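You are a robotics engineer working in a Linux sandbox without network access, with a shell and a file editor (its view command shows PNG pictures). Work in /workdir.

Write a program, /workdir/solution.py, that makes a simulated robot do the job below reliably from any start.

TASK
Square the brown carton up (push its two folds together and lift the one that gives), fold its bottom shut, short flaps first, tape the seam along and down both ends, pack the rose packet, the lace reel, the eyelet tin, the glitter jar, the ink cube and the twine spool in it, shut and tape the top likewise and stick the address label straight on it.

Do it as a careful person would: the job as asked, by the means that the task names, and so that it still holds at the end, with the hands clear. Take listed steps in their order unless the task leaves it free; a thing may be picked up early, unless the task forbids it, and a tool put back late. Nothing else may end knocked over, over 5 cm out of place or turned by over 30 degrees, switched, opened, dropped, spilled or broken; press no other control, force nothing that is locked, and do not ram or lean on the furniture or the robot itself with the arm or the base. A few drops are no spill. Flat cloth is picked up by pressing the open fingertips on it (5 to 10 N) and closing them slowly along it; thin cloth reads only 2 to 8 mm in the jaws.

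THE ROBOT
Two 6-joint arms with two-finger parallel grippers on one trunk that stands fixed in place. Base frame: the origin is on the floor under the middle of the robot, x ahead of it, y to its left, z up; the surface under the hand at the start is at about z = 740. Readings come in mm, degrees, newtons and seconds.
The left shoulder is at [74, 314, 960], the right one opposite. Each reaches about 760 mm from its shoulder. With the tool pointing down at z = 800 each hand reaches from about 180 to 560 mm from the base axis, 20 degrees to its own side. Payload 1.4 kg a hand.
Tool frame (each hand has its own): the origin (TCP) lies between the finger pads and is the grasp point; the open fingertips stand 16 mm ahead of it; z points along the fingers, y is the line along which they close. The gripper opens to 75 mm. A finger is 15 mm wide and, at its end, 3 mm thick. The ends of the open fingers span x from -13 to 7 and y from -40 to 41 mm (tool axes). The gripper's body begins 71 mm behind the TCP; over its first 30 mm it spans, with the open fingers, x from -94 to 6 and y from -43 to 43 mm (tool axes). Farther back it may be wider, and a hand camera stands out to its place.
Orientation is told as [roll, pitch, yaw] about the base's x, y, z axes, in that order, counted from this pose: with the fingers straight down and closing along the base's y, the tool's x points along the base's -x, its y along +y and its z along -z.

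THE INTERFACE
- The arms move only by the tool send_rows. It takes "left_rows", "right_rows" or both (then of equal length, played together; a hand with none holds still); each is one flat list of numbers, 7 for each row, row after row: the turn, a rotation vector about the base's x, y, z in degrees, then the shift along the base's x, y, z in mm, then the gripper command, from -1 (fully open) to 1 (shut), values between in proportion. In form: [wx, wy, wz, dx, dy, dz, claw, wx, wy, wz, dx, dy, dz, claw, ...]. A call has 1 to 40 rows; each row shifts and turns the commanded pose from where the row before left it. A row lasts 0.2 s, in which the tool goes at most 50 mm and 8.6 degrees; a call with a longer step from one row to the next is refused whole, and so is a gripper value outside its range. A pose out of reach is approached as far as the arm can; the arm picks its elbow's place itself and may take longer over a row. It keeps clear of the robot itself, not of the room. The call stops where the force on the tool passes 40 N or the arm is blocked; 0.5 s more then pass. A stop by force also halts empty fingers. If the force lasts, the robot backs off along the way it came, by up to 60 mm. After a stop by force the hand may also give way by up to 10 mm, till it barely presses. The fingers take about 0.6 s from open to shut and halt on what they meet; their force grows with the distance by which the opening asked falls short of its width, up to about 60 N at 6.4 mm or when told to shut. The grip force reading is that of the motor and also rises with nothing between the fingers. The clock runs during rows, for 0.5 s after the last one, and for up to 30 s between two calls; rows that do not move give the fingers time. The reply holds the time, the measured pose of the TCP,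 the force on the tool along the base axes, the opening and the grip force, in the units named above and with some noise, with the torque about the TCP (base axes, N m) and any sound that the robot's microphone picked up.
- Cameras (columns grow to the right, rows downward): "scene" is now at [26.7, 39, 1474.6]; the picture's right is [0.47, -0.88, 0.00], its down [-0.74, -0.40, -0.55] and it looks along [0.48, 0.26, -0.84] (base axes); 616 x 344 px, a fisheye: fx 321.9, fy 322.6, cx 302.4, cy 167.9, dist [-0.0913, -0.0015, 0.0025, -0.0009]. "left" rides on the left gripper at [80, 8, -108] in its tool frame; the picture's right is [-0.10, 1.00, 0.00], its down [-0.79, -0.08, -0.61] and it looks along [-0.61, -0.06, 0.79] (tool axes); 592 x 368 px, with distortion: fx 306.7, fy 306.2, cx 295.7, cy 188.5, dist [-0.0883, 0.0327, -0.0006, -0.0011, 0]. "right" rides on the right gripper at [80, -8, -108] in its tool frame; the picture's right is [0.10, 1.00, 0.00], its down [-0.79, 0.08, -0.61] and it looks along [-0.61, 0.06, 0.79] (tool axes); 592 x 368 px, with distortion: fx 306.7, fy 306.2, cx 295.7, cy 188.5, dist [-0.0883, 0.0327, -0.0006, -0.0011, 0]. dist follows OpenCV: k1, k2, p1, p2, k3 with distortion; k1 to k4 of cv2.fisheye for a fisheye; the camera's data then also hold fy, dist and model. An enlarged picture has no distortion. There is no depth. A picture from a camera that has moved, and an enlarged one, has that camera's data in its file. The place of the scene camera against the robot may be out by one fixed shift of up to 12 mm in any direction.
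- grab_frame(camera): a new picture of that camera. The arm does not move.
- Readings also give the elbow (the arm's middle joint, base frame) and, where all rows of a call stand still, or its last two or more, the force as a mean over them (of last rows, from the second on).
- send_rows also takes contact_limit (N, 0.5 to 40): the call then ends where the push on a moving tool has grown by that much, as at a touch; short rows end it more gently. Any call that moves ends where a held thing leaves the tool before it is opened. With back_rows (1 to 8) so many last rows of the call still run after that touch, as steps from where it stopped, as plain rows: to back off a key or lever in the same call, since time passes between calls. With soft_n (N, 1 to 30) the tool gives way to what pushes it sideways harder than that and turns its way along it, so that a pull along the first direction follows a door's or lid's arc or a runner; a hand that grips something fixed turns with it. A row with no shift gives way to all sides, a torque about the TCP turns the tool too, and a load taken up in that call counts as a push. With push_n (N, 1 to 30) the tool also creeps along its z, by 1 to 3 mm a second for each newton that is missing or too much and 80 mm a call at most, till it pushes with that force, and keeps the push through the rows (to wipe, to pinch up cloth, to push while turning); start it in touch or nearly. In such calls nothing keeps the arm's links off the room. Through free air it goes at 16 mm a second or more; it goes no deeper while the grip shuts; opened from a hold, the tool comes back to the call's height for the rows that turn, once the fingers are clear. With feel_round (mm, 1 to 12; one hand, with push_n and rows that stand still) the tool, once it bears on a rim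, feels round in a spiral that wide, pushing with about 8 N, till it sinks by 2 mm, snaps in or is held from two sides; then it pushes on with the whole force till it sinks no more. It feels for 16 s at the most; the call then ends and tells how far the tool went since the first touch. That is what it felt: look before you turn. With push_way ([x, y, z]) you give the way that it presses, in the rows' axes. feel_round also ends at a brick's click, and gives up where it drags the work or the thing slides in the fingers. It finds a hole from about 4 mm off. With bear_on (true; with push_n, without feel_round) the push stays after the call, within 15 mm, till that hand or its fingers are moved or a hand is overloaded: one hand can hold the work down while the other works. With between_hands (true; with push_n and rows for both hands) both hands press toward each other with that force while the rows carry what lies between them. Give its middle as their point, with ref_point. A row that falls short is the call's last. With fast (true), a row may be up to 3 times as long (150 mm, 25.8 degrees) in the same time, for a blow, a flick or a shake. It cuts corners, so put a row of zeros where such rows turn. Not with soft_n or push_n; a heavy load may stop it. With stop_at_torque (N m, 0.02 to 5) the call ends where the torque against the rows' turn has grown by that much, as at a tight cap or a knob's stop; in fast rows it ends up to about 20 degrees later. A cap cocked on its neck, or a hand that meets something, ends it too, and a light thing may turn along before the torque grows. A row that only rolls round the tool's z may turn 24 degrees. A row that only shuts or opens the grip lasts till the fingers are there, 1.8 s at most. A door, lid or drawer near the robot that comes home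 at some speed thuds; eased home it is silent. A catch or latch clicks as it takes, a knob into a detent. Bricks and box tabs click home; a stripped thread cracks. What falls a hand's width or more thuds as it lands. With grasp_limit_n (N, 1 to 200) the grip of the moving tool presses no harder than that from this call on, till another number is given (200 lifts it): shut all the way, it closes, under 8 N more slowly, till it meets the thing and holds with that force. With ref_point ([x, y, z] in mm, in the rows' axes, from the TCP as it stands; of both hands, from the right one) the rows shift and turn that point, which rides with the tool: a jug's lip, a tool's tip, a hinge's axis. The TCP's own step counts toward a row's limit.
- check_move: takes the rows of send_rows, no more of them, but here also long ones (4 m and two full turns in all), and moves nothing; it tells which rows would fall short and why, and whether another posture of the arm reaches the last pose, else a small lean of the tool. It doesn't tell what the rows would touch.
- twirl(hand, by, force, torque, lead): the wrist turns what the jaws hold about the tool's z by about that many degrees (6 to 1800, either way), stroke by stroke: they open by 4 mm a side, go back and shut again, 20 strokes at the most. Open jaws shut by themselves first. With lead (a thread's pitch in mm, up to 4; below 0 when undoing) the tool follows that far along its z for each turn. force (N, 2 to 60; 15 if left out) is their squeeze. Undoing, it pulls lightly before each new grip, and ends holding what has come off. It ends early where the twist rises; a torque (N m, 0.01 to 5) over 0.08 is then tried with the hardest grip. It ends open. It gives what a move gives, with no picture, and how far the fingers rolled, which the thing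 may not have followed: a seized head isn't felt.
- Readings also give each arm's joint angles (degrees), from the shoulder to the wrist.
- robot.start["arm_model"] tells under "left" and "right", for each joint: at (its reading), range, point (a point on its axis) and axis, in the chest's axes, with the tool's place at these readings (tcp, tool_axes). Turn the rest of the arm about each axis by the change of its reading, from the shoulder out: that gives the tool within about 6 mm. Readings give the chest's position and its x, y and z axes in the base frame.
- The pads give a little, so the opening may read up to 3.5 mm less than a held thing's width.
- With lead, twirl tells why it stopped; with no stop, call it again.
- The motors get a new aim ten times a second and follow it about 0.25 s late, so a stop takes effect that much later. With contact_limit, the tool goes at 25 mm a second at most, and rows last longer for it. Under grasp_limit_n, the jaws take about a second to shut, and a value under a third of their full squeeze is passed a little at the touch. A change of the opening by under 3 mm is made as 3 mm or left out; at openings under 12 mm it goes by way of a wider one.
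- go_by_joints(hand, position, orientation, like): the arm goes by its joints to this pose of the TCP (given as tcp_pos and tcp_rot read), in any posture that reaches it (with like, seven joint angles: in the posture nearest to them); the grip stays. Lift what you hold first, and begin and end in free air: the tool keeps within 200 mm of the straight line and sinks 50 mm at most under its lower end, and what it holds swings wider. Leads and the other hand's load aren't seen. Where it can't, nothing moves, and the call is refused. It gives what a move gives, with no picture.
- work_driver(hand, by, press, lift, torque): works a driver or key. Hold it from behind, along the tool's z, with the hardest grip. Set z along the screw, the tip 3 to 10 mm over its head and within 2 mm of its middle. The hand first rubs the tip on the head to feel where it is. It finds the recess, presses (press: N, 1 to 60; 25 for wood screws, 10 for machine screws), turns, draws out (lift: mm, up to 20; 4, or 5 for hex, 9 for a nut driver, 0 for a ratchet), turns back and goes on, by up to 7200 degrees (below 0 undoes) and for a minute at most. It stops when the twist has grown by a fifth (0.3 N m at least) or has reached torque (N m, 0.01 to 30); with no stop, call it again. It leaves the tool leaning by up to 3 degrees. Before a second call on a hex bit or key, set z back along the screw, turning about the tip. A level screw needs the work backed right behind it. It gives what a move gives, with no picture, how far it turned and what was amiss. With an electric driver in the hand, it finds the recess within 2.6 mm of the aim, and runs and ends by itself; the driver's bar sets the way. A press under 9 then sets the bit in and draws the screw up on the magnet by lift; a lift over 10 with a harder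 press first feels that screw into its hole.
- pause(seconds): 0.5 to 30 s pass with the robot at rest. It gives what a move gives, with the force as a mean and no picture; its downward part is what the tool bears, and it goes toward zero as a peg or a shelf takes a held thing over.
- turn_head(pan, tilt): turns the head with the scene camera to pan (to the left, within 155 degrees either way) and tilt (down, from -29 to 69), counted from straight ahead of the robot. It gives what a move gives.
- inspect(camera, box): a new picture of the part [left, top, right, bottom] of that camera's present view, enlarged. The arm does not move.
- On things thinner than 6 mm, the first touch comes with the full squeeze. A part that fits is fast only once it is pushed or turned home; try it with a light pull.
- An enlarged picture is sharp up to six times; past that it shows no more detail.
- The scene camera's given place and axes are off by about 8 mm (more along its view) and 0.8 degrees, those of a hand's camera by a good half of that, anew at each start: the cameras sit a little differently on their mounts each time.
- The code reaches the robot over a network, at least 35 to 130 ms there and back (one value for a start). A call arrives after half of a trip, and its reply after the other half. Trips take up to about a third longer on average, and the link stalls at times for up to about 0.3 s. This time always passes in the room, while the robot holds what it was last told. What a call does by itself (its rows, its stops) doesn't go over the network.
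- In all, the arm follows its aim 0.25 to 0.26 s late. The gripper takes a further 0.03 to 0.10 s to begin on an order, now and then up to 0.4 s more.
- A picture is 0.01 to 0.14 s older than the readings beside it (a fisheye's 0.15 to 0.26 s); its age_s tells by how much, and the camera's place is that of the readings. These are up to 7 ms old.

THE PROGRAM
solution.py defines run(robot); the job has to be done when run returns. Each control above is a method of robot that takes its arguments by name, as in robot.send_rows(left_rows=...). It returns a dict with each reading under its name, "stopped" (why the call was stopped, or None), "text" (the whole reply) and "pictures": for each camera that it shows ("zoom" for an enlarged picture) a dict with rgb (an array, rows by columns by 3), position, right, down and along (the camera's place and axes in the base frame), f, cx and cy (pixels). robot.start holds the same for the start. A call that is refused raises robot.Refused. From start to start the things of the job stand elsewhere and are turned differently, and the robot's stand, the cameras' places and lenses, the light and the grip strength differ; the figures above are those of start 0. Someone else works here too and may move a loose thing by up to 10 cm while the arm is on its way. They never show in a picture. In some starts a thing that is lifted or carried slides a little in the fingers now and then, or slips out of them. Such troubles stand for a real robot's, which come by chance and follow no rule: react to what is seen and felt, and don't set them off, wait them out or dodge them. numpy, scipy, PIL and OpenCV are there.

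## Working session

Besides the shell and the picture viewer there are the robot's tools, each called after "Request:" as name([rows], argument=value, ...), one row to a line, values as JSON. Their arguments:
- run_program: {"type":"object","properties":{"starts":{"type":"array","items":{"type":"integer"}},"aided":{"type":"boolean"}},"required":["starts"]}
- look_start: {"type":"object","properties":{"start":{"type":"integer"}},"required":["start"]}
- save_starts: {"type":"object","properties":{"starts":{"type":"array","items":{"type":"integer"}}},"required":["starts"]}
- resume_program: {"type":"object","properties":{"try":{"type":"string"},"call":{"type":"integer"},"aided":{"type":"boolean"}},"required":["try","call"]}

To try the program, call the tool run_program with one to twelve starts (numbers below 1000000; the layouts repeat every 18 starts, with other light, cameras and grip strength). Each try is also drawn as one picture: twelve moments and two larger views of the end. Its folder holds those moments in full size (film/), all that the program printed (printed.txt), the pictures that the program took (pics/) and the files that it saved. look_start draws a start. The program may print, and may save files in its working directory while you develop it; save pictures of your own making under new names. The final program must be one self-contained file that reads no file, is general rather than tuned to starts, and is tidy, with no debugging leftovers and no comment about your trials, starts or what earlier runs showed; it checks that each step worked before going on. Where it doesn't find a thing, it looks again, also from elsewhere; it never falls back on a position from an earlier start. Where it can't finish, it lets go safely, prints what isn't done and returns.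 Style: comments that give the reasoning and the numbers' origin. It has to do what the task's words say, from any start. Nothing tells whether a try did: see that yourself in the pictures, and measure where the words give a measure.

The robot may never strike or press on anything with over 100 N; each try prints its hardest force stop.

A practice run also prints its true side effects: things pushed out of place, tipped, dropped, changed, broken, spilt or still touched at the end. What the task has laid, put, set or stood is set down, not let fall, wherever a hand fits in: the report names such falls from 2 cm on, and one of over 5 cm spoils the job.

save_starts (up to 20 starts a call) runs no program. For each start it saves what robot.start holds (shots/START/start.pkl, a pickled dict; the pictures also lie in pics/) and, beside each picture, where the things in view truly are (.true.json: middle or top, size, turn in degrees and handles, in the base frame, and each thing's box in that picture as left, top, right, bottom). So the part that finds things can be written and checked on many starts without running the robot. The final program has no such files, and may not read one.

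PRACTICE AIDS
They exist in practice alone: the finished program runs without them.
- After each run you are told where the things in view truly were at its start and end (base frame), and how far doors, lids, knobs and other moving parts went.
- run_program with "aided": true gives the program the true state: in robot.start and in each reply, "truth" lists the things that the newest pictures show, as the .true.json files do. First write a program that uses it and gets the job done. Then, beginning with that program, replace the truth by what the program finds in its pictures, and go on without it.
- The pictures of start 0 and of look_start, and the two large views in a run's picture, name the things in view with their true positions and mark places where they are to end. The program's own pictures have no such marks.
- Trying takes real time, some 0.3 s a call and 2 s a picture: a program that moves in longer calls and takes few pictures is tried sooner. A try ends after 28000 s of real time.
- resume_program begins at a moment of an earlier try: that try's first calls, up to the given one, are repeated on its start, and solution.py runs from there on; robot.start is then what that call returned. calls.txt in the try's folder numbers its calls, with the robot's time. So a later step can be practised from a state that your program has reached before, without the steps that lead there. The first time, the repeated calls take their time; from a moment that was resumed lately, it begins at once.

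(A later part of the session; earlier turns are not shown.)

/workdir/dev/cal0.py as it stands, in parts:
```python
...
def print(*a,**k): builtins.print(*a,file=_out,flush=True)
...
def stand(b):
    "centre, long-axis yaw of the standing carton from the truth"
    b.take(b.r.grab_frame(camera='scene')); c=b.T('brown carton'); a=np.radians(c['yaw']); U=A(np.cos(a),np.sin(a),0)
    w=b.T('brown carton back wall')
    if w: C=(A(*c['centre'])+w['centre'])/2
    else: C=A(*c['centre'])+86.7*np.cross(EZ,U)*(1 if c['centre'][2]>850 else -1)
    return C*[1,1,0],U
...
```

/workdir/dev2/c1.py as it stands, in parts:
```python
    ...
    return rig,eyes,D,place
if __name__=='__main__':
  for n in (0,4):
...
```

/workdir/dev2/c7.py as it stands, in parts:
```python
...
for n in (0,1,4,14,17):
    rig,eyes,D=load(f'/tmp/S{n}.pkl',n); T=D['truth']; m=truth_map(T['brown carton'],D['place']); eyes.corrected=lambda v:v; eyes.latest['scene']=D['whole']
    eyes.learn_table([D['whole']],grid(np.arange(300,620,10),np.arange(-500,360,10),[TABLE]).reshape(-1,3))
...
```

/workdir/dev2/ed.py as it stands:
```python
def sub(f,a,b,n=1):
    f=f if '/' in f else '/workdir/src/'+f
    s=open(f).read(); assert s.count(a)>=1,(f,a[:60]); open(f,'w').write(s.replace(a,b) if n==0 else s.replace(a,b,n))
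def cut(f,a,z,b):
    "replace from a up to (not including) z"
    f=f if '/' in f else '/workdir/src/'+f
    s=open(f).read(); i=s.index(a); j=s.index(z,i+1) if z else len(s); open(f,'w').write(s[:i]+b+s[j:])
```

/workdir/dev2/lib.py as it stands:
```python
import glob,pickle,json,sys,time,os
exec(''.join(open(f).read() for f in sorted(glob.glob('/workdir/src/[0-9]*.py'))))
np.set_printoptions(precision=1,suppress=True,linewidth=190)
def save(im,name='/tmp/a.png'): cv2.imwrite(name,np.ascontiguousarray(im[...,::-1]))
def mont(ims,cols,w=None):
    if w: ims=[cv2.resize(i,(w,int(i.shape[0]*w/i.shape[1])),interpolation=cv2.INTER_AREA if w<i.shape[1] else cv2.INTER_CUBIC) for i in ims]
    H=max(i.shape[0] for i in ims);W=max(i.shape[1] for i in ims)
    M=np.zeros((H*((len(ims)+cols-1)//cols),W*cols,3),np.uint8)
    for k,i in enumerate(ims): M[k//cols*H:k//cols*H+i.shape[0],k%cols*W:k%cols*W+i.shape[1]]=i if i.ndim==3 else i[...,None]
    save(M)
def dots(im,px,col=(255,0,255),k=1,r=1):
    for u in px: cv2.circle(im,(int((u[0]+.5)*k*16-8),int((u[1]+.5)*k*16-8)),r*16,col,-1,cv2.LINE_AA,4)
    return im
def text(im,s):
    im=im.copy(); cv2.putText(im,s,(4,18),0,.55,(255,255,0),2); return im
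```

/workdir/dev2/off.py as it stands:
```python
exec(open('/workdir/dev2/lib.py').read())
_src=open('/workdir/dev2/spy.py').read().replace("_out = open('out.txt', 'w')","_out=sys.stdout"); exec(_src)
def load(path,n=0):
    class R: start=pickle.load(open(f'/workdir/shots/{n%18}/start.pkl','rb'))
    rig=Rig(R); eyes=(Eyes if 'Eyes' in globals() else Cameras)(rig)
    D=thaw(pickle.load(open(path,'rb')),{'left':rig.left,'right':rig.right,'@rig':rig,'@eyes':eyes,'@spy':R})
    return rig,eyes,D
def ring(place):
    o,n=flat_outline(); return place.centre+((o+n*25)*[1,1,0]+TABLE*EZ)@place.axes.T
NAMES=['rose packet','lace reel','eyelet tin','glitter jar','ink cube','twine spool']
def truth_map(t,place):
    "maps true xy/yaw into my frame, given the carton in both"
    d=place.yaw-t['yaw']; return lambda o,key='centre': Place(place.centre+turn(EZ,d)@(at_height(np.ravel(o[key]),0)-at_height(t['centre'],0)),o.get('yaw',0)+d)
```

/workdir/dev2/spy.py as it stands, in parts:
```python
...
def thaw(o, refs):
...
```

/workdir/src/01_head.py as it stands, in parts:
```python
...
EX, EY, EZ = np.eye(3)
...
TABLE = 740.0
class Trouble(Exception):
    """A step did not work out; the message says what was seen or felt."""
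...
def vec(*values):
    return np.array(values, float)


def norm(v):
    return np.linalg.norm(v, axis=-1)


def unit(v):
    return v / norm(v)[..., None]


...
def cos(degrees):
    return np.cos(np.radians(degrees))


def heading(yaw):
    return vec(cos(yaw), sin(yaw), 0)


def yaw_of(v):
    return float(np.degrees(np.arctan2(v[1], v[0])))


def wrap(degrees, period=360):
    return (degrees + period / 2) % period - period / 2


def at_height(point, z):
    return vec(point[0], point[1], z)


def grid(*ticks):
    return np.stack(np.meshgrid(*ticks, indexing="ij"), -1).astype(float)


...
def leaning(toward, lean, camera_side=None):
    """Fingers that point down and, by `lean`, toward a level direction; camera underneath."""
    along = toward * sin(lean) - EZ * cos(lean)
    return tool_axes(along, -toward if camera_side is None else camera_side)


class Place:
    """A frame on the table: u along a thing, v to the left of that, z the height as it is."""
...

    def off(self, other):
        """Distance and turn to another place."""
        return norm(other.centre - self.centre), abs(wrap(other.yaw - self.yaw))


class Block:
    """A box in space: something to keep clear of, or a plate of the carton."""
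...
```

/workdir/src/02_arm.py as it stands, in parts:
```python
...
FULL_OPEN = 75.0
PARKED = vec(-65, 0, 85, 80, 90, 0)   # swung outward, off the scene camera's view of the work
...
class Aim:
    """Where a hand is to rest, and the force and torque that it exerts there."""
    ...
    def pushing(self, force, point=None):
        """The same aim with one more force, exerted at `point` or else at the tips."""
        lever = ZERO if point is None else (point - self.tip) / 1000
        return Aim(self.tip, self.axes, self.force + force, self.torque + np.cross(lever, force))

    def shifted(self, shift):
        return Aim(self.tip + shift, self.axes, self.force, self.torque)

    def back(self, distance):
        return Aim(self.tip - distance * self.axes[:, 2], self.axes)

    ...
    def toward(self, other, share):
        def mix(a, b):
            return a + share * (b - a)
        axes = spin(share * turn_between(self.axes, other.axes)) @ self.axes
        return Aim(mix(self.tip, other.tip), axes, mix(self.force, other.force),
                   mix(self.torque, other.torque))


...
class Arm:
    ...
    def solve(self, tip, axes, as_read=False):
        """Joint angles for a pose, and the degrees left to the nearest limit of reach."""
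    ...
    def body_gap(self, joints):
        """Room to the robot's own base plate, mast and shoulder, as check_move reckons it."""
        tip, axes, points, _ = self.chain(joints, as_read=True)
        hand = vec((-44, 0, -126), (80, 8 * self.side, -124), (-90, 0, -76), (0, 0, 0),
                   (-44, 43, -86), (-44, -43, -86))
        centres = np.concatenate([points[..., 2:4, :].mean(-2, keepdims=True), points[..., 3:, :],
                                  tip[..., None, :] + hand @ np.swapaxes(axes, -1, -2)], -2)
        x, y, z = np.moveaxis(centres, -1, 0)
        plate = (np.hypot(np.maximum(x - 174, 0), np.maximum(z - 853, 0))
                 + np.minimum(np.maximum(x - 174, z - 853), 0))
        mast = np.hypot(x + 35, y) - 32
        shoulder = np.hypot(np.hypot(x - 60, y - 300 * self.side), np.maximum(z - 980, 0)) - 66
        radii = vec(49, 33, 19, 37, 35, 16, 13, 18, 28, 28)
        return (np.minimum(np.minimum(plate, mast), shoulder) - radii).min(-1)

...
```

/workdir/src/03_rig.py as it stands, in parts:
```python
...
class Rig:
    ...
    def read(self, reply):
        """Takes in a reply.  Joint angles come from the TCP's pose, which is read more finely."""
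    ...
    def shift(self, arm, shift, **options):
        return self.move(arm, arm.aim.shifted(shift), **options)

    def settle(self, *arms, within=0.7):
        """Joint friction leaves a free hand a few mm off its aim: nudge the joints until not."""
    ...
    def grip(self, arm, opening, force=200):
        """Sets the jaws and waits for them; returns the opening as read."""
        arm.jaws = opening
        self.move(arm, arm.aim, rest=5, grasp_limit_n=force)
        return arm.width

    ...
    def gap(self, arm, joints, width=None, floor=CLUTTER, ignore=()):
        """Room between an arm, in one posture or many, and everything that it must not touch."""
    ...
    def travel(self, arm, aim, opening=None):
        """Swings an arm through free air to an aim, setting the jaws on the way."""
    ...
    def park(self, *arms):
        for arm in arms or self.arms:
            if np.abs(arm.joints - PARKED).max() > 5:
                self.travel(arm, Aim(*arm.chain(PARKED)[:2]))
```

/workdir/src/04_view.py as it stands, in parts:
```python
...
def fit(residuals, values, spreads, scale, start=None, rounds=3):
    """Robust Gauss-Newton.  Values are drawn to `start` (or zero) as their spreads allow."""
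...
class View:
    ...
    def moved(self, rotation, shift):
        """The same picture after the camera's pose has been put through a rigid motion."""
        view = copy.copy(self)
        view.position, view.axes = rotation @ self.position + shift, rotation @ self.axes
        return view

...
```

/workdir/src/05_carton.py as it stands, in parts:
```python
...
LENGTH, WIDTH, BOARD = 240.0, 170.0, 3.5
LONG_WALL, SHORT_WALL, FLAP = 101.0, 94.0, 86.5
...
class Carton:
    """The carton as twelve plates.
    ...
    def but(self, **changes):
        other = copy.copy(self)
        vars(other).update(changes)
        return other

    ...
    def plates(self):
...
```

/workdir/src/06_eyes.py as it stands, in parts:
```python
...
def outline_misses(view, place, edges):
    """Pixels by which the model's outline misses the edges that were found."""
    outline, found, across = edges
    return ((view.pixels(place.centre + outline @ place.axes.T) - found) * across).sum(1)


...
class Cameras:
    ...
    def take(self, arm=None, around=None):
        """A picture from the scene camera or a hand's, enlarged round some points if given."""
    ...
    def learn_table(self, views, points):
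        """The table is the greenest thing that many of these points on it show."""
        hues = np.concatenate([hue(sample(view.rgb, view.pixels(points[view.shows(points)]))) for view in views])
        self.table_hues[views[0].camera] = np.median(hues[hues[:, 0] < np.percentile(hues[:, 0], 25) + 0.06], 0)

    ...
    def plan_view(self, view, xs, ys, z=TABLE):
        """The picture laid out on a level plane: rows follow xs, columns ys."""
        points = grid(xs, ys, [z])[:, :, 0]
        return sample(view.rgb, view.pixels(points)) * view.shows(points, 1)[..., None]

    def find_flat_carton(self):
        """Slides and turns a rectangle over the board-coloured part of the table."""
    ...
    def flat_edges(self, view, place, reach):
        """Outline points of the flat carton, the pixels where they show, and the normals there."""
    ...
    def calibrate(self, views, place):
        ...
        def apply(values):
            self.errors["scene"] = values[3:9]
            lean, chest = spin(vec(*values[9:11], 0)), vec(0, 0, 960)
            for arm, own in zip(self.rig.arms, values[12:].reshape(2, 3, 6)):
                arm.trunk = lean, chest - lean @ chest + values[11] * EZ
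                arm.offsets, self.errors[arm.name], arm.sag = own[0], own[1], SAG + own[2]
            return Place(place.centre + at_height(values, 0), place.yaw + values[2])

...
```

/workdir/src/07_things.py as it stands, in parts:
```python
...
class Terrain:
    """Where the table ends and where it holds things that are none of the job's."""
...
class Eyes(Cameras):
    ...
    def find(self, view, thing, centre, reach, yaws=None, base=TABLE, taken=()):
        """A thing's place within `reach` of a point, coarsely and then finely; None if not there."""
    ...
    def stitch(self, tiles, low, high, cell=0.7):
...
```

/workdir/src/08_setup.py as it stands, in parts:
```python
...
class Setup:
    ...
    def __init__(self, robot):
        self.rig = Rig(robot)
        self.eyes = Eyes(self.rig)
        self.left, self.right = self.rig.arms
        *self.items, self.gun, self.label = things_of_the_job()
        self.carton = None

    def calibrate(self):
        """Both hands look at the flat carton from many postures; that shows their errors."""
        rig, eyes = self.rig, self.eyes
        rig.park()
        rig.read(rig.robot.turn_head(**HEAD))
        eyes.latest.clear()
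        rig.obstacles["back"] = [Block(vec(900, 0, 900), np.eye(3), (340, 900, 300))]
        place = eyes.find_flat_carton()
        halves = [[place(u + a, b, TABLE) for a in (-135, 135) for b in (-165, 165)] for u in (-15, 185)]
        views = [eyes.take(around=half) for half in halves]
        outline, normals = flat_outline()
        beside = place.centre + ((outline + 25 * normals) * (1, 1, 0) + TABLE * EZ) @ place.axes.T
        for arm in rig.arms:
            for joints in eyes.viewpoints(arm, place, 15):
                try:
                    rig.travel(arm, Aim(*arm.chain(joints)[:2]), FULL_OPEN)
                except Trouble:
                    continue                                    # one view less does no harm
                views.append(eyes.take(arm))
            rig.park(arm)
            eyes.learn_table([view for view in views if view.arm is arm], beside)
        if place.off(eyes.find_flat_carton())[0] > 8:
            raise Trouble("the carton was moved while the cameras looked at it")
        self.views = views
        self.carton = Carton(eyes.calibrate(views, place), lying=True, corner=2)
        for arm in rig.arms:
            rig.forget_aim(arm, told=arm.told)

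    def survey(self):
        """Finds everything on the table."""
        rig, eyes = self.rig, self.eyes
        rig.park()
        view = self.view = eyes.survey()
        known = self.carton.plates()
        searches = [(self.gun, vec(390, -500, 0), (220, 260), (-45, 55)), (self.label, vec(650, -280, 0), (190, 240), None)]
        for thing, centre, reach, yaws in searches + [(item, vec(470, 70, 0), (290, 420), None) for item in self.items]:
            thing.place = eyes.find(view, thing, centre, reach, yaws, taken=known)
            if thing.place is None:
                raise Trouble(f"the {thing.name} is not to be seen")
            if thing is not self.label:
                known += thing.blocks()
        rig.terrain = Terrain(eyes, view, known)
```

Request:
run_program(starts=[8,11], aided=true)

```text
start 8: the program ran to its end; ended at 128 s after 77 calls; force stops 0; side effects: none; picture: runs/054_start8/film.png
truly, at the start (base frame, mm): rose packet middle [439.0, 13.0, 757.0], turned 17.0 degrees; brown carton inside top [399.0, -180.0, 828.0], turned -106.0 degrees; lace reel middle [314.0, 35.0, 753.0], turned 154.0 degrees; eyelet tin middle [280.0, 141.0, 753.0], turned 138.0 degrees; glitter jar middle [381.0, 131.0, 759.0], turned 12.0 degrees; ink cube middle [624.0, -254.0, 752.0], turned 113.0 degrees; twine spool middle [541.0, -8.0, 759.0], turned -46.0 degrees; address label middle [657.0, -388.0, 815.0], turned -104.0 degrees; brown carton back bottom flap middle [304.0, -329.0, 752.0], turned to 0.0 degrees (shut 90.0, open 0.0); brown carton left bottom flap middle [366.0, -134.0, 749.0], turned to 0.0 degrees (shut 90.0, open 0.0); brown carton front bottom flap middle [352.0, -166.0, 742.0], turned to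 0.0 degrees (shut 90.0, open 0.0); brown carton back wall middle [394.0, -356.0, 752.0], turned to 178.0 degrees (shut 90.0, open 0.0); second stapler arm middle [416.0, 285.0, 781.0], turned to -0.0 degrees (shut 0.0, open 9.0); brown carton left wall middle [452.0, -159.0, 749.0], turned to 2.0 degrees (shut 90.0, open 0.0); stapler middle [415.0, 285.0, 756.0], turned -5.0 degrees; brown carton back top flap middle [484.0, -382.0, 752.0], turned to 0.0 degrees (shut 90.0, open 0.0)
truly, at the end (base frame, mm): rose packet middle [439.0, 13.0, 757.0], turned 17.0 degrees; brown carton inside top [399.0, -180.0, 828.0], turned -106.0 degrees; lace reel middle [314.0, 35.0, 753.0], turned 154.0 degrees; eyelet tin middle [280.0, 141.0, 753.0], turned 138.0 degrees; glitter jar middle [381.0, 131.0, 759.0], turned 12.0 degrees; ink cube middle [624.0, -254.0, 752.0], turned 113.0 degrees; twine spool middle [541.0, -8.0, 759.0], turned -46.0 degrees; address label middle [657.0, -388.0, 815.0], turned -104.0 degrees; brown carton back bottom flap middle [304.0, -329.0, 752.0], turned to 0.0 degrees (shut 90.0, open 0.0); brown carton back wall middle [394.0, -356.0, 752.0], turned to 178.0 degrees (shut 90.0, open 0.0); red tape gun middle [489.0, -605.0, 769.0], turned 13.0 degrees
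truly, parts that move: brown carton back bottom flap turns from 90 (shut) to 0 (open) degrees: 0 at the start, 0 to 0 on the way, 0 at the end; brown carton left bottom flap turns from 90 (shut) to 0 (open) degrees: 0 at the start, 0 to 0 on the way, 0 at the end; brown carton front bottom flap turns from 90 (shut) to 0 (open) degrees: 0 at the start, 0 to 0 on the way, 0 at the end; brown carton back wall turns from 90 (shut) to 0 (open) degrees: 178 at the start, 178 to 178 on the way, 178 at the end; second stapler arm turns from 0 (shut) to 9 (open) degrees: -0 at the start, -0 to -0 on the way, -0 at the end; brown carton left wall turns from 90 (shut) to 0 (open) degrees: 2 at the start, 2 to 2 on the way, 2 at the end; brown carton back top flap turns from 90 (shut) to 0 (open) degrees: 0 at the start, 0 to 0 on the way, 0 at the end; brown carton front top flap turns from 90 (shut) to 0 (open) degrees: 0 at the start, 0 to 0 on the way, 0 at the end

start 11: the program ran to its end; ended at 140 s after 77 calls; force stops 0; side effects: none; picture: runs/054_start11/film.png
truly, at the start (base frame, mm): brown carton middle [443.0, 57.0, 742.0], turned -103.0 degrees; rose packet middle [652.0, 161.0, 757.0], turned 89.0 degrees; brown carton inside top [399.0, 66.0, 828.0], turned -103.0 degrees; lace reel middle [484.0, 319.0, 753.0], turned 60.0 degrees; eyelet tin middle [329.0, 282.0, 753.0], turned -167.0 degrees; glitter jar middle [486.0, 235.0, 759.0], turned 110.0 degrees; ink cube middle [664.0, 12.0, 752.0], turned 163.0 degrees; twine spool middle [613.0, 270.0, 759.0], turned -22.0 degrees; address label middle [748.0, -164.0, 815.0], turned -88.0 degrees; brown carton back bottom flap middle [314.0, -89.0, 752.0], turned to 0.0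 degrees (shut 90.0, open 0.0); brown carton left bottom flap middle [363.0, 110.0, 749.0], turned to 0.0 degrees (shut 90.0, open 0.0); brown carton back wall middle [406.0, -109.0, 752.0], turned to 178.0 degrees (shut 90.0, open 0.0); brown carton front bottom flap middle [351.0, 77.0, 742.0], turned to 0.0 degrees (shut 90.0, open 0.0); brown carton left wall middle [450.0, 91.0, 749.0], turned to 2.0 degrees (shut 90.0, open 0.0); brown carton back top flap middle [498.0, -130.0, 752.0], turned to 0.0 degrees (shut 90.0, open 0.0); second stapler arm middle [467.0, 485.0, 781.0], turned to -0.0 degrees (shut 0.0, open 9.0)
truly, at the end (base frame, mm): brown carton middle [443.0, 57.0, 742.0], turned -103.0 degrees; rose packet middle [652.0, 161.0, 757.0], turned 89.0 degrees; brown carton inside top [399.0, 66.0, 828.0], turned -103.0 degrees; lace reel middle [484.0, 319.0, 753.0], turned 60.0 degrees; eyelet tin middle [329.0, 282.0, 753.0], turned -167.0 degrees; glitter jar middle [486.0, 235.0, 759.0], turned 110.0 degrees; ink cube middle [664.0, 12.0, 752.0], turned 163.0 degrees; twine spool middle [613.0, 270.0, 759.0], turned -22.0 degrees; address label middle [748.0, -164.0, 815.0], turned -88.0 degrees; second stapler arm middle [467.0, 485.0, 781.0], turned to -0.0 degrees (shut 0.0, open 9.0); parcel tape roll middle [485.0, -590.0, 764.0], turned -90.0 degrees; stapler middle [465.0, 485.0, 756.0], turned -5.0 degrees
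truly, parts that move: brown carton back bottom flap turns from 90 (shut) to 0 (open) degrees: 0 at the start, 0 to 0 on the way, 0 at the end; brown carton left bottom flap turns from 90 (shut) to 0 (open) degrees: 0 at the start, 0 to 0 on the way, 0 at the end; brown carton back wall turns from 90 (shut) to 0 (open) degrees: 178 at the start, 178 to 178 on the way, 178 at the end; brown carton front bottom flap turns from 90 (shut) to 0 (open) degrees: 0 at the start, 0 to 0 on the way, 0 at the end; brown carton left wall turns from 90 (shut) to 0 (open) degrees: 2 at the start, 2 to 2 on the way, 2 at the end; brown carton back top flap turns from 90 (shut) to 0 (open) degrees: 0 at the start, 0 to 0 on the way, 0 at the end; second stapler arm turns from 0 (shut) to 9 (open) degrees: -0 at the start, -0 to -0 on the way, -0 at the end; brown carton front top flap turns from 90 (shut) to 0 (open) degrees: 0 at the start, 0 to 0 on the way, 0 at the end
```

```bash
cd /workdir; cat runs/054_start*/out.txt; cat >> dev2/off.py <<'E'
def loadjob(path,n=0,cls=None):
    class R: start=pickle.load(open(f'/workdir/shots/{n%18}/start.pkl','rb'))
    job=(cls or globals().get('Job') or Setup)(R); D=restore(job,pickle.load(open(path,'rb'))); return job,D
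E
cat >> dev2/spy.py <<'E'
def restore(job, frozen):
    rig=job.rig; D=thaw(frozen,{'left':rig.left,'right':rig.right,'@rig':rig,'@eyes':job.eyes,'@spy':rig.robot})
    vars(job).update(D['job']); vars(rig).update(D['rig']); vars(job.eyes).update(D['eyes'])
    for a,v in zip(rig.arms,D['arms']): vars(a).update(v)
    return D
E
cd dev2; cat > c8.py <<'E'
exec(open('/workdir/dev2/off.py').read())
ims=[]
for n in (8,11):
    job,D=loadjob(f'/workdir/runs/054_start{n}/D.pkl',n); t=job.rig.terrain; print(t.near_edge,[(i.name,i.place.centre[:2],round(i.place.yaw)) for i in job.items+[job.gun,job.label]])
    im=job.eyes.plan_view(job.view,t.XS,t.YS).copy(); im[t.to_others<0,2]=255; im[t.to_edge<0,0]=0; ims.append(cv2.resize(im[::-1,::-1],None,fx=2,fy=2))
mont(ims,2)
E
python3 c8.py
```

```text
calibrated 69 133.6 32
surveyed 77 133.6
calls 77 133.6 157.29940056800842
   ! 33 left hand out of reach, approached as far as the arm can: row 25 (row 25: the arm would meet the other arm; short by 15.0 mm and 7.0 degrees)
calibrated 68 121.1 31
surveyed 77 127.9
calls 77 127.9 149.9867353439331
200.0 [('rose packet', array([436.5,  18. ]), 17), ('lace reel', array([310.5,  38. ]), 0), ('eyelet tin', array([274.5, 144. ]), 0), ('ink cube', array([ 622. , -246.5]), 24), ('glitter jar', array([376. , 134.5]), 0), ('twine spool', array([538. ,  -2.5]), 0), ('tape gun', array([ 407.5, -636. ]), 13), ('address label', array([ 659.5, -381.5]), 166)]
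252.0 [('rose packet', array([649., 169.]), 91), ('lace reel', array([477.5, 324. ]), 0), ('eyelet tin', array([322.5, 283.5]), 0), ('ink cube', array([662.,  20.]), 74), ('glitter jar', array([480.5, 239.5]), 0), ('twine spool', array([607., 277.]), 0), ('tape gun', array([ 386. , -391.5]), 25), ('address label', array([ 752. , -154.5]), 3)]
```

View /tmp/a.png

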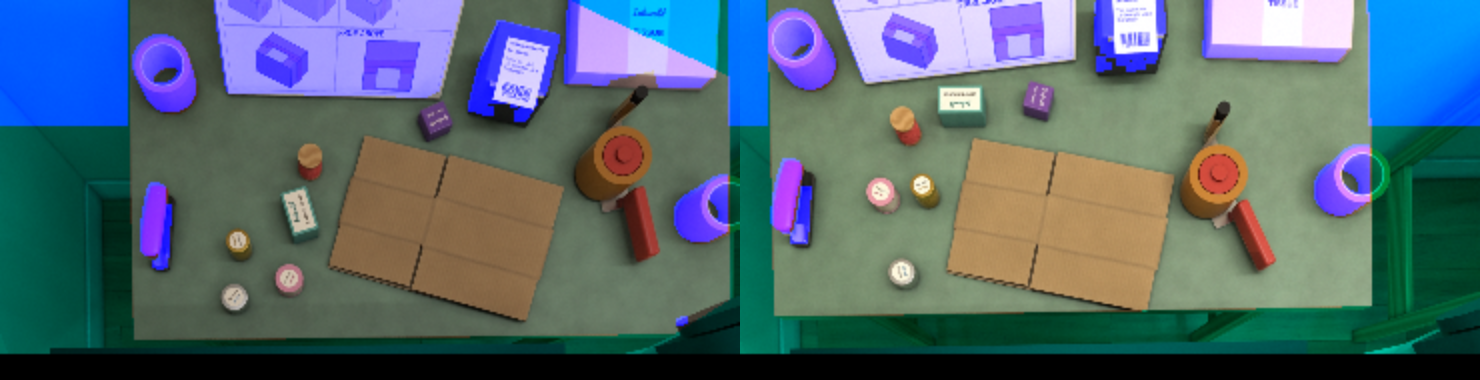

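```bash
cd /workdir/dev2; python3 - <<'E'
exec(open('/workdir/dev2/ed.py').read())
f='02_arm.py'
sub(f,'''        shoulder = np.hypot(np.hypot(x - 60, y - 300 * self.side), np.maximum(z - 980, 0)) - 66
''','''        shoulder = np.hypot(np.hypot(x - 60, np.abs(y) - 300), np.maximum(z - 980, 0)) - np.where(y * self.side > 0, 66, 110)
''')
sub(f,"mast and shoulder, as","mast and shoulders, as")
f='08_setup.py'
sub(f,'''        self.carton = None

''','''        self.carton = None

    def note(self, thing, place):
        """Remembers where a thing lies, or with None that it has left the table."""
        thing.place = place
        self.rig.obstacles[thing.name] = thing.blocks() if place else []

    def note_carton(self, carton):
        self.carton = carton
        self.rig.obstacles["carton"] = carton.plates()

''')
sub(f,"self.carton = Carton(eyes.calibrate(views, place), lying=True, corner=2)","self.note_carton(Carton(eyes.calibrate(views, place), lying=True, corner=2))")
cut(f,"            thing.place = eyes.find(view, thing, centre, reach, yaws, taken=known)",None,'''            self.note(thing, eyes.find(view, thing, centre, reach, yaws, taken=known))
            if thing.place is None:
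                raise Trouble(f"the {thing.name} is not to be seen")
            if thing is not self.label:
                known += thing.blocks()
        rig.terrain = Terrain(eyes, view, known)
        # The instruction card leans back from about 70 mm behind the label's middle.
        rig.obstacles["back"] = [Block(vec(self.label.place.centre[0] + 255, 0, 880), np.eye(3), (200, 900, 140))]
''')
E
cat > ../src/09_handling.py <<'E'


# ------------------------------------------------------------------- handling small things

GENTLE = 10                           # N: holds any of the six things and dents none
HOVER = 75                            # mm back from a grasp, where the hand's camera sees the thing


class Grasp:
    """How a hand holds a thing: it leans by `pitch` toward `yaw`, counted from the thing's own."""

    def __init__(self, arm, thing, yaw, pitch):
        self.arm, self.thing, self.yaw, self.pitch = arm, thing, yaw, pitch
        self.opening = min(thing.size[1] + 20, FULL_OPEN)

    def at(self, place, base=TABLE):
        """The aim with the thing standing at a place.  The tips stay clear of what is under it."""
        axes = leaning(heading(place.yaw + self.yaw), self.pitch)
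        pads = place(0, 0, base + self.thing.height / 3 + 9 * cos(self.pitch))
        return Aim(pads + axes @ vec(3, 0, 9), axes)


class Handling(Setup):
    """Picks things up, sets them down and drags them."""

    def fits(self, arm, aims, opening, ignore=()):
        """Room that a hand has at some aims close to the table, to limits and to other things."""
        room = arm.room(*aims)
        if room > 0:
            joints = [arm.solve(aim.tip, aim.axes)[0] for aim in aims]
            room = min(room, self.rig.gap(arm, joints, opening, TABLE - 8, ignore).min() + 3)
        return room

    def ease(self, grasp, place):
        aim = grasp.at(place)
        aims = aim, aim.back(HOVER), aim.shifted(50 * EZ)
        return self.fits(grasp.arm, aims, grasp.opening, [grasp.thing.name])

    def grasps(self, arm, thing, place, steepest_lean=45):
        """The best grasp for each lean that has one, the most upright and roomy first."""
        outward = yaw_of(place.centre - arm.points[0]) - place.yaw
        yaws = np.arange(0, 360, thing.symmetry) if thing.symmetry else outward + np.arange(-90, 91, 15)
        rated = []
        for pitch in range(0, steepest_lean + 1, 5):
            options = [Grasp(arm, thing, yaw, pitch) for yaw in yaws]
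            room, grasp = max(((min(self.ease(g, place), 12) - abs(wrap(g.yaw - outward)) / 90, g)
                               for g in options), key=lambda pair: pair[0])
            if room > 1:
                rated.append((room - pitch / 2, grasp))
            if room > 10:
                break
        return [grasp for _, grasp in sorted(rated, key=lambda pair: -pair[0])]

    def look_for(self, thing):
        """Finds a thing anew with the scene camera, near its old place and then anywhere."""
        self.rig.park()
        others = [block for name, blocks in self.rig.obstacles.items() if name != thing.name for block in blocks]
        near = [thing.place.centre + vec(x, y, TABLE) for x in (-190, 190) for y in (-190, 190)]
        place = (self.eyes.find(self.eyes.take(around=near), thing, thing.place.centre, 130, taken=others)
                 or self.eyes.find(self.eyes.survey(), thing, vec(470, -100, 0), (290, 600), taken=others))
        if place is None:
            raise Trouble(f"the {thing.name} is not to be seen")
        self.note(thing, place)

    def still_there(self, arm, thing):
        """Checks a thing's place with the hand's camera; False if it has been moved far."""
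        old = thing.place
        yaws = (old.yaw - 12, old.yaw + 12) if thing.symmetry else None
        place = self.eyes.find(self.eyes.take(arm), thing, old.centre, 12, yaws)
        if place is None:
            self.look_for(thing)
            return False
        self.note(thing, place if thing.symmetry else Place(place.centre, old.yaw))
        return True

    def pick(self, grasp):
        """Lifts a thing.  False, with the hand empty and clear, if the plan has to be made anew."""
        rig, arm, thing = self.rig, grasp.arm, grasp.thing
        rig.travel(arm, grasp.at(thing.place).back(HOVER), grasp.opening)
        if not self.still_there(arm, thing):
            return False
        aim = grasp.at(thing.place)
        rig.move(arm, aim.back(45))
        rig.settle(arm, within=1.5)
        if rig.move(arm, aim, may_stop=True, contact_limit=18):
            rig.grip(arm, 0, GENTLE)
            if self.holds(grasp) and rig.shift(arm, 50 * EZ, rest=1, may_stop=True) and self.holds(grasp):
                middle = (thing.place(0, 0, TABLE + thing.height / 2) - aim.tip) @ aim.axes
                arm.cargo = vec((*middle, thing.radius))
                self.rig.obstacles[thing.name] = []
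                return True
        self.let_go(grasp)
        self.look_for(thing)
        return False

    def holds(self, grasp):
        return -7 < grasp.arm.width - grasp.thing.size[1] < 3

    def let_go(self, grasp, opening=None):
        arm = grasp.arm
        self.rig.grip(arm, opening or grasp.opening)
        arm.cargo = arm.cargo[:0]
        self.rig.move(arm, arm.aim.back(HOVER - 15) if arm.aim.tip[2] < TABLE + 40 else arm.aim)

    def put(self, grasp, place):
        """Carries a held thing to a place on the table and sets it down."""
        rig, arm, aim = self.rig, grasp.arm, grasp.at(place)
        rig.travel(arm, aim.shifted(50 * EZ))
        rig.move(arm, aim.shifted(8 * EZ))
        rig.move(arm, aim.shifted(-EZ), step=3)
        self.let_go(grasp)
        self.note(grasp.thing, place)

    def pressing(self, place, spot, yaw, pitch):
        """The aim for both fingertips to lie on a spot (u, v, z) of a thing at a place."""
        axes = leaning(heading(place.yaw + yaw), pitch)
        return Aim(place(*spot) - 6 * axes[:, 0], axes)

    def plan_drag(self, arm, name, start, end, spots, opening):
        """The spot, yaw and lean with which a hand best drags a thing; None if there is none."""
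        end = Place(end.centre, start.yaw + wrap(end.yaw - start.yaw))
        outward = np.mean([yaw_of(place.centre - arm.points[0]) - place.yaw for place in (start, end)])
        best = (2, None)
        for spot in spots:
            for pitch in (20, 30, 40):
                for yaw in outward + vec(0, -20, 20, -40, 40):
                    aims = [self.pressing(place, spot, yaw, pitch) for place in (start, end)]
                    aims += [aims[0].toward(aims[1], 0.5)] + [aim.shifted(55 * EZ) for aim in aims]
                    rating = min(self.fits(arm, aims, opening, [name]), 15) - pitch / 20 + 2
                    if rating > best[0]:
                        best = rating, (spot, yaw, pitch)
        return best[1]

    def drag(self, arm, start, end, plan, opening, force):
        """Presses on a thing with both fingertips and slides it; they grip better than the table."""
        rig = self.rig
        first, last = (self.pressing(place, *plan) for place in (start, end))
        rig.move(arm, first.shifted(8 * EZ))
        rig.settle(arm, within=1.5)
        pull = 0.3 * force * unit(last.tip - first.tip + 1e-6)
        rig.move(arm, first.pushing(-force * EZ), step=3)
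        rig.move(arm, first.pushing(pull - force * EZ), last.pushing(pull - force * EZ), step=8, rest=1)
        rig.move(arm, last.pushing(-force * EZ), last.shifted(5 * EZ), step=4)
        rig.shift(arm, 50 * EZ, step=25)

    def room_at(self, thing, points, radius):
        """Gaps that a disc at each of some points on the table leaves to everything else."""
        terrain = self.rig.terrain
        room = np.minimum(terrain.distance(points), terrain.read(terrain.to_edge, points) + 15)
        for name, blocks in self.rig.obstacles.items():
            for block in blocks if name != thing.name else ():
                room = np.minimum(room, block.distance(points))
        return room - radius

    def plan_move(self, thing, keep_out):
        """A grasp, and a free place outside some blocks where the left hand can take it again."""
        spots = grid(np.arange(225, 680, 8), np.arange(0, 580, 8), [TABLE + 10]).reshape(-1, 3)
        radius = (thing.radius + thing.size[0] / 2) / 2
        room = self.room_at(thing, spots, radius)
        usable = (room > 16) & (np.min([block.distance(spots) for block in keep_out], 0) > thing.radius + 3)
        stretch = np.maximum(norm(at_height(self.left.points[0], TABLE) - spots) - 450, 0)
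        # Just enough room for fingers is best: that leaves the most for the things to come.
        cost = np.abs(room - 30) * np.where(room < 30, 2, 0.1) + stretch / 5 + norm(spots - thing.place.centre) / 60
        spots = spots[usable][np.argsort(cost[usable])]
        for arm in self.rig.arms:
            near = spots[norm(spots - at_height(arm.points[0], TABLE)) < 620]
            for grasp in self.grasps(arm, thing, thing.place)[:3]:
                for spot in near[:240:3]:
                    for swing in (0, -30, 30, -60, 60):
                        place = Place(spot, yaw_of(spot - arm.points[0]) - grasp.yaw + swing)
                        if self.ease(grasp, place) > 4:
                            return grasp, place
        return None

    def plan_turn(self, thing):
        """For a box that lies too far off and askew: a drag after which a hand can take it."""
        for arm in sorted(self.rig.arms, key=lambda arm: norm(thing.place.centre - arm.points[0])):
            outward = yaw_of(thing.place.centre - arm.points[0])
            yaw = thing.place.yaw + wrap(outward - thing.place.yaw, thing.symmetry or 1)
            ends = thing.place(0, 0, TABLE + 10) + grid(np.arange(-90, 21, 10), np.arange(-90, 91, 10), [0]).reshape(-1, 3)
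            ways = np.linspace(thing.place(0, 0, TABLE + 10), ends, 5)[1:]
            room = self.room_at(thing, ways, thing.radius)
            cost = norm(ends - arm.points[0]) / 8 - np.minimum(room[-1], 25) - 3 * np.minimum(room.min(0), 0)
            for end in ends[np.argsort(cost)[:6]]:
                place = Place(end, yaw)
                if self.grasps(arm, thing, place):
                    plan = self.plan_drag(arm, thing.name, thing.place, place, [(0, 0, TABLE + thing.height)], 30)
                    if plan:
                        return arm, place, plan
        return None

    def move_aside(self, thing, keep_out):
        """Takes a thing to the left, out of some blocks.  False if there is no way to do it now."""
        for _ in range(5):
            move = self.plan_move(thing, keep_out)
            if move:
                self.rig.park(*[arm for arm in self.rig.arms if arm is not move[0].arm])
                if self.pick(move[0]):
                    self.put(*move)
                    return True
                continue
            twist = self.plan_turn(thing)
            if twist is None:
                return False
            arm, end, plan = twist
            self.rig.park(*[other for other in self.rig.arms if other is not arm])
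            self.rig.travel(arm, self.pressing(thing.place, *plan).shifted(55 * EZ), 30)
            if self.still_there(arm, thing):
                self.drag(arm, thing.place, end, plan, 30, 5)
                self.note(thing, end)
                self.look_for(thing)
        return False
E
cat > ../src/10_flat.py <<'E'


# ---------------------------------------------------------------- making room, squaring up

WORK_X = 395.0                        # nearer, the base plate is in the tape gun's way


class Squaring(Handling):
    """Brings the flat carton to where both hands work well, and squares it up there."""

    def choose_places(self):
        """As far right as the gun allows, for the things to be packed lie on the left."""
        gun_side = max((block.centre + block.axes @ (block.half * (a, b, 0)))[1]
                       for block in self.gun.blocks() for a in (-1, 1) for b in (-1, 1))
        # The right hand needs 115 mm beside the right fold; the left one 25 mm of table in front.
        y = max(gun_side + LENGTH / 2 + WIDTH + 115, -30)
        self.flat_place = Place(vec(max(390, self.rig.terrain.near_edge + 162), y, 0), -90)
        self.work = vec(WORK_X, np.clip(y - 40, -45, 20), 0)

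    def flat_footprint(self, place):
        return Block(place(WIDTH / 2, 0, TABLE), place.axes, ((LENGTH + WIDTH) / 2 + 12, FLAP + 62, 50))

    def keep_out(self):
        """Where the flat carton will slide, the left hand will stop it, and the carton will stand."""
        start, end = self.carton.place, self.flat_place
        way = [Place(start.centre + share * (end.centre - start.centre), start.yaw + share * (end.yaw - start.yaw))
               for share in np.linspace(0, 1, 5)]
        return [*map(self.flat_footprint, way), Block(end(-LENGTH / 2, 15, TABLE), end.axes, (70, 50, 50)),
                Block(at_height(self.work, TABLE) - 400 * EY, np.eye(3), (400, 565, 50))]

    def in_the_way(self, blocks):
        return sorted((item for item in self.items
                       if min(block.distance(item.place(0, 0, TABLE)) for block in blocks) < item.radius - 4),
                      key=lambda item: item.place.centre[1])

    def make_room(self):
        """Moves the things that are in the way; the far ones may have to wait for the carton's move."""
        self.choose_places()
        for _ in range(2):
            for item in self.in_the_way(self.keep_out()):
                self.move_aside(item, self.keep_out())
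        left_over = self.in_the_way(self.keep_out()[1:5])
        if left_over:
            raise Trouble(f"the {left_over[0].name} cannot be got out of the carton's way")
        self.slide_flat_carton()
        for item in self.in_the_way(self.keep_out()):
            if not self.move_aside(item, self.keep_out()):
                raise Trouble(f"the {item.name} cannot be got out of the way")

    def see_flat_carton(self):
        """Locates the flat carton with the scene camera."""
        eyes = self.eyes
        self.rig.park()
        eyes.latest.pop("scene")
        place = eyes.find_flat_carton()
        view = eyes.take(around=[place(u, v, TABLE) for u in (-150, 320) for v in (-165, 165)])
        values = np.zeros(3)
        for reach in (25, 10, 4):
            edges = eyes.flat_edges(view, place.moved(values), reach)
            if len(edges[0]) < 40:
                raise Trouble("the flat carton's edges do not show")
            values = fit(lambda v: outline_misses(view, place.moved(v), edges), values, vec(30, 30, 6), reach / 3)
        self.note_carton(self.carton.but(place=place.moved(values)))
        return self.carton.place

    def slide_flat_carton(self):
        arm, goal = self.right, self.flat_place
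        spots = [(WIDTH / 2 + 25, v, TABLE + 2.5 * BOARD) for v in (0, -70)]
        for _ in range(4):
            place = self.see_flat_carton()
            distance, twist = place.off(goal)
            if distance < 8 and twist < 2.5:
                return
            plan = self.plan_drag(arm, "carton", place, goal, spots, FULL_OPEN)
            if plan is None:
                break
            self.rig.travel(arm, self.pressing(place, *plan).shifted(70 * EZ), FULL_OPEN)
            self.drag(arm, place, goal, plan, FULL_OPEN, 8)
        raise Trouble("the flat carton could not be slid into place")
E
python3 - <<'E'
exec(open('/workdir/dev2/ed.py').read())
sub('01_head.py','''    def off(self, other):''','''    def moved(self, values):
        """Shifted by x and y, and turned."""
        return Place(self.centre + at_height(values, 0), self.yaw + values[2])

    def off(self, other):''')
sub('06_eyes.py',"return Place(place.centre + at_height(values, 0), place.yaw + values[2])","return place.moved(values)")
E
cat > p1.py <<'E'
exec(open('/workdir/dev2/off.py').read())
def surveyed(n,cls):
    f=glob.glob(f'/workdir/runs/05[45]_start{n}/D.pkl')
    if f: job,D=loadjob(f[0],n,cls); S=job.view
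    else:
        rig,eyes,D=load(f'/tmp/S{n}.pkl',n); job=cls(rig.robot); eyes=job.eyes; eyes.corrected=lambda v:v; eyes.latest['scene']=D['whole']
        eyes.learn_table([D['whole']],grid(np.arange(300,620,10),np.arange(-500,360,10),[TABLE]).reshape(-1,3)); S=eyes.stitch(D['tiles'],(170,-820),(830,570)); job.carton=Carton(D['place'],True,2)
    for a in job.rig.arms: a.reading=PARKED.copy(); a.aim=None; a.aim=a.pose
    job.rig.park=lambda *a:None; job.eyes.survey=lambda:S; job.note_carton(job.carton); job.survey(); return job
class Fake(Squaring):
    def pick(s,g): s.ev.append('%s:%s%d'%(g.thing.name[-3:],g.arm.name[0],g.pitch)); return True
    def put(s,g,p): s.note(g.thing,p)
    def still_there(s,*a): return True
    def look_for(s,t): pass
    def drag(s,arm,a,b,plan,o,f):
        s.ev.append('DRAG%s%d(%.0f,%.0f)'%(arm.name[0],plan[2],*a.off(b)))
        if o>50: s.note_carton(s.carton.but(place=b))
    def see_flat_carton(s): return s.carton.place
def draw(job):
    k=2.2; xs,ys=np.arange(800,150,-k),np.arange(600,-500,-k); im=job.eyes.plan_view(job.view,xs,ys).copy(); P=lambda p:(int((600-p[1])/k),int((800-p[0])/k))
    def box(b,c): cv2.polylines(im,[np.array([P(b.centre+b.axes@(b.half*(a,d,0))) for a,d in((-1,-1),(1,-1),(1,1),(-1,1))])],True,c,1)
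    for b in job.keep_out()[4:]: box(b,(255,0,0))
    for t in job.items:
        for b in t.blocks(): box(b,(0,0,255))
        cv2.putText(im,t.name[-3:],P(t.place.centre+[0,25,0]),0,.4,(255,255,255))
    return im
if __name__=='__main__':
    ims=[]
    for n in map(int,sys.argv[1:]):
        job=surveyed(n,Fake); job.ev=[]; job.rig.travel=lambda *a:None; t=time.time()
        try: job.make_room()
        except Trouble as e: job.ev.append(str(e))
        later=[(i.name[-3:],[g.pitch for g in job.grasps(job.left,i,i.place)][:1]) for i in job.items]
        print(n,job.flat_place.centre[:2],job.work[1].round(),' '.join(job.ev),'%.0fs'%(time.time()-t),' '.join(f'{a}{b}' for a,b in later),flush=True); ims.append(text(draw(job),str(n)))
    mont(ims,3)
E
python3 p1.py 0 1 4 8 11 14 17
```

```text
0 [390.  60.] 20.0 ool:l30 ube:l25 ket:l0 DRAGr20(32,1) 1s ket[0] eel[0] tin[0] ube[0] jar[25] ool[0]
1 [418.   17.1] -23.0 ool:l30 eel:l0 tin:l0 DRAGr20(39,12) 1s ket[25] eel[0] tin[0] ube[0] jar[0] ool[0]
4 [390. -30.] -45.0 DRAGr40(51,67) DRAGr30(0,5) DRAGr30(0,0) DRAGr30(0,0) DRAGr30(0,0) eel:l0 ube:l0 DRAGr30(0,0) DRAGr30(0,0) DRAGr30(0,0) DRAGr30(0,0) DRAGr30(0,0) DRAGr20(70,6) DRAGr30(14,0) DRAGr30(0,1) DRAGr30(0,0) DRAGr30(0,0) DRAGr30(0,0) the rose packet cannot be got out of the way 2s ket[] eel[0] tin[0] ube[0] jar[0] ool[0]
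8 [390. -30.] -45.0 ube:r25 ool:l25 ket:l0 eel:l0 jar:l0 DRAGr20(166,16) 1s ket[0] eel[0] tin[0] ube[5] jar[0] ool[0]
11 [414.  159.1] 20.0 ube:l45 DRAGl40(32,77) ket:l35 jar:l0 tin:l0 eel:l0 DRAGr20(101,12) 1s ket[0] eel[0] tin[0] ube[0] jar[0] ool[20]
14 [462. -30.] -45.0 ube:r40 ool:l0 ket:l40 DRAGr20(136,1) 1s ket[15] eel[0] tin[35] ube[0] jar[0] ool[0]
17 [390.   11.8] -28.0 ket:l0 ool:l15 tin:r35 DRAGr20(140,11) 1s ket[0] eel[0] tin[0] ube[0] jar[0] ool[0]
```

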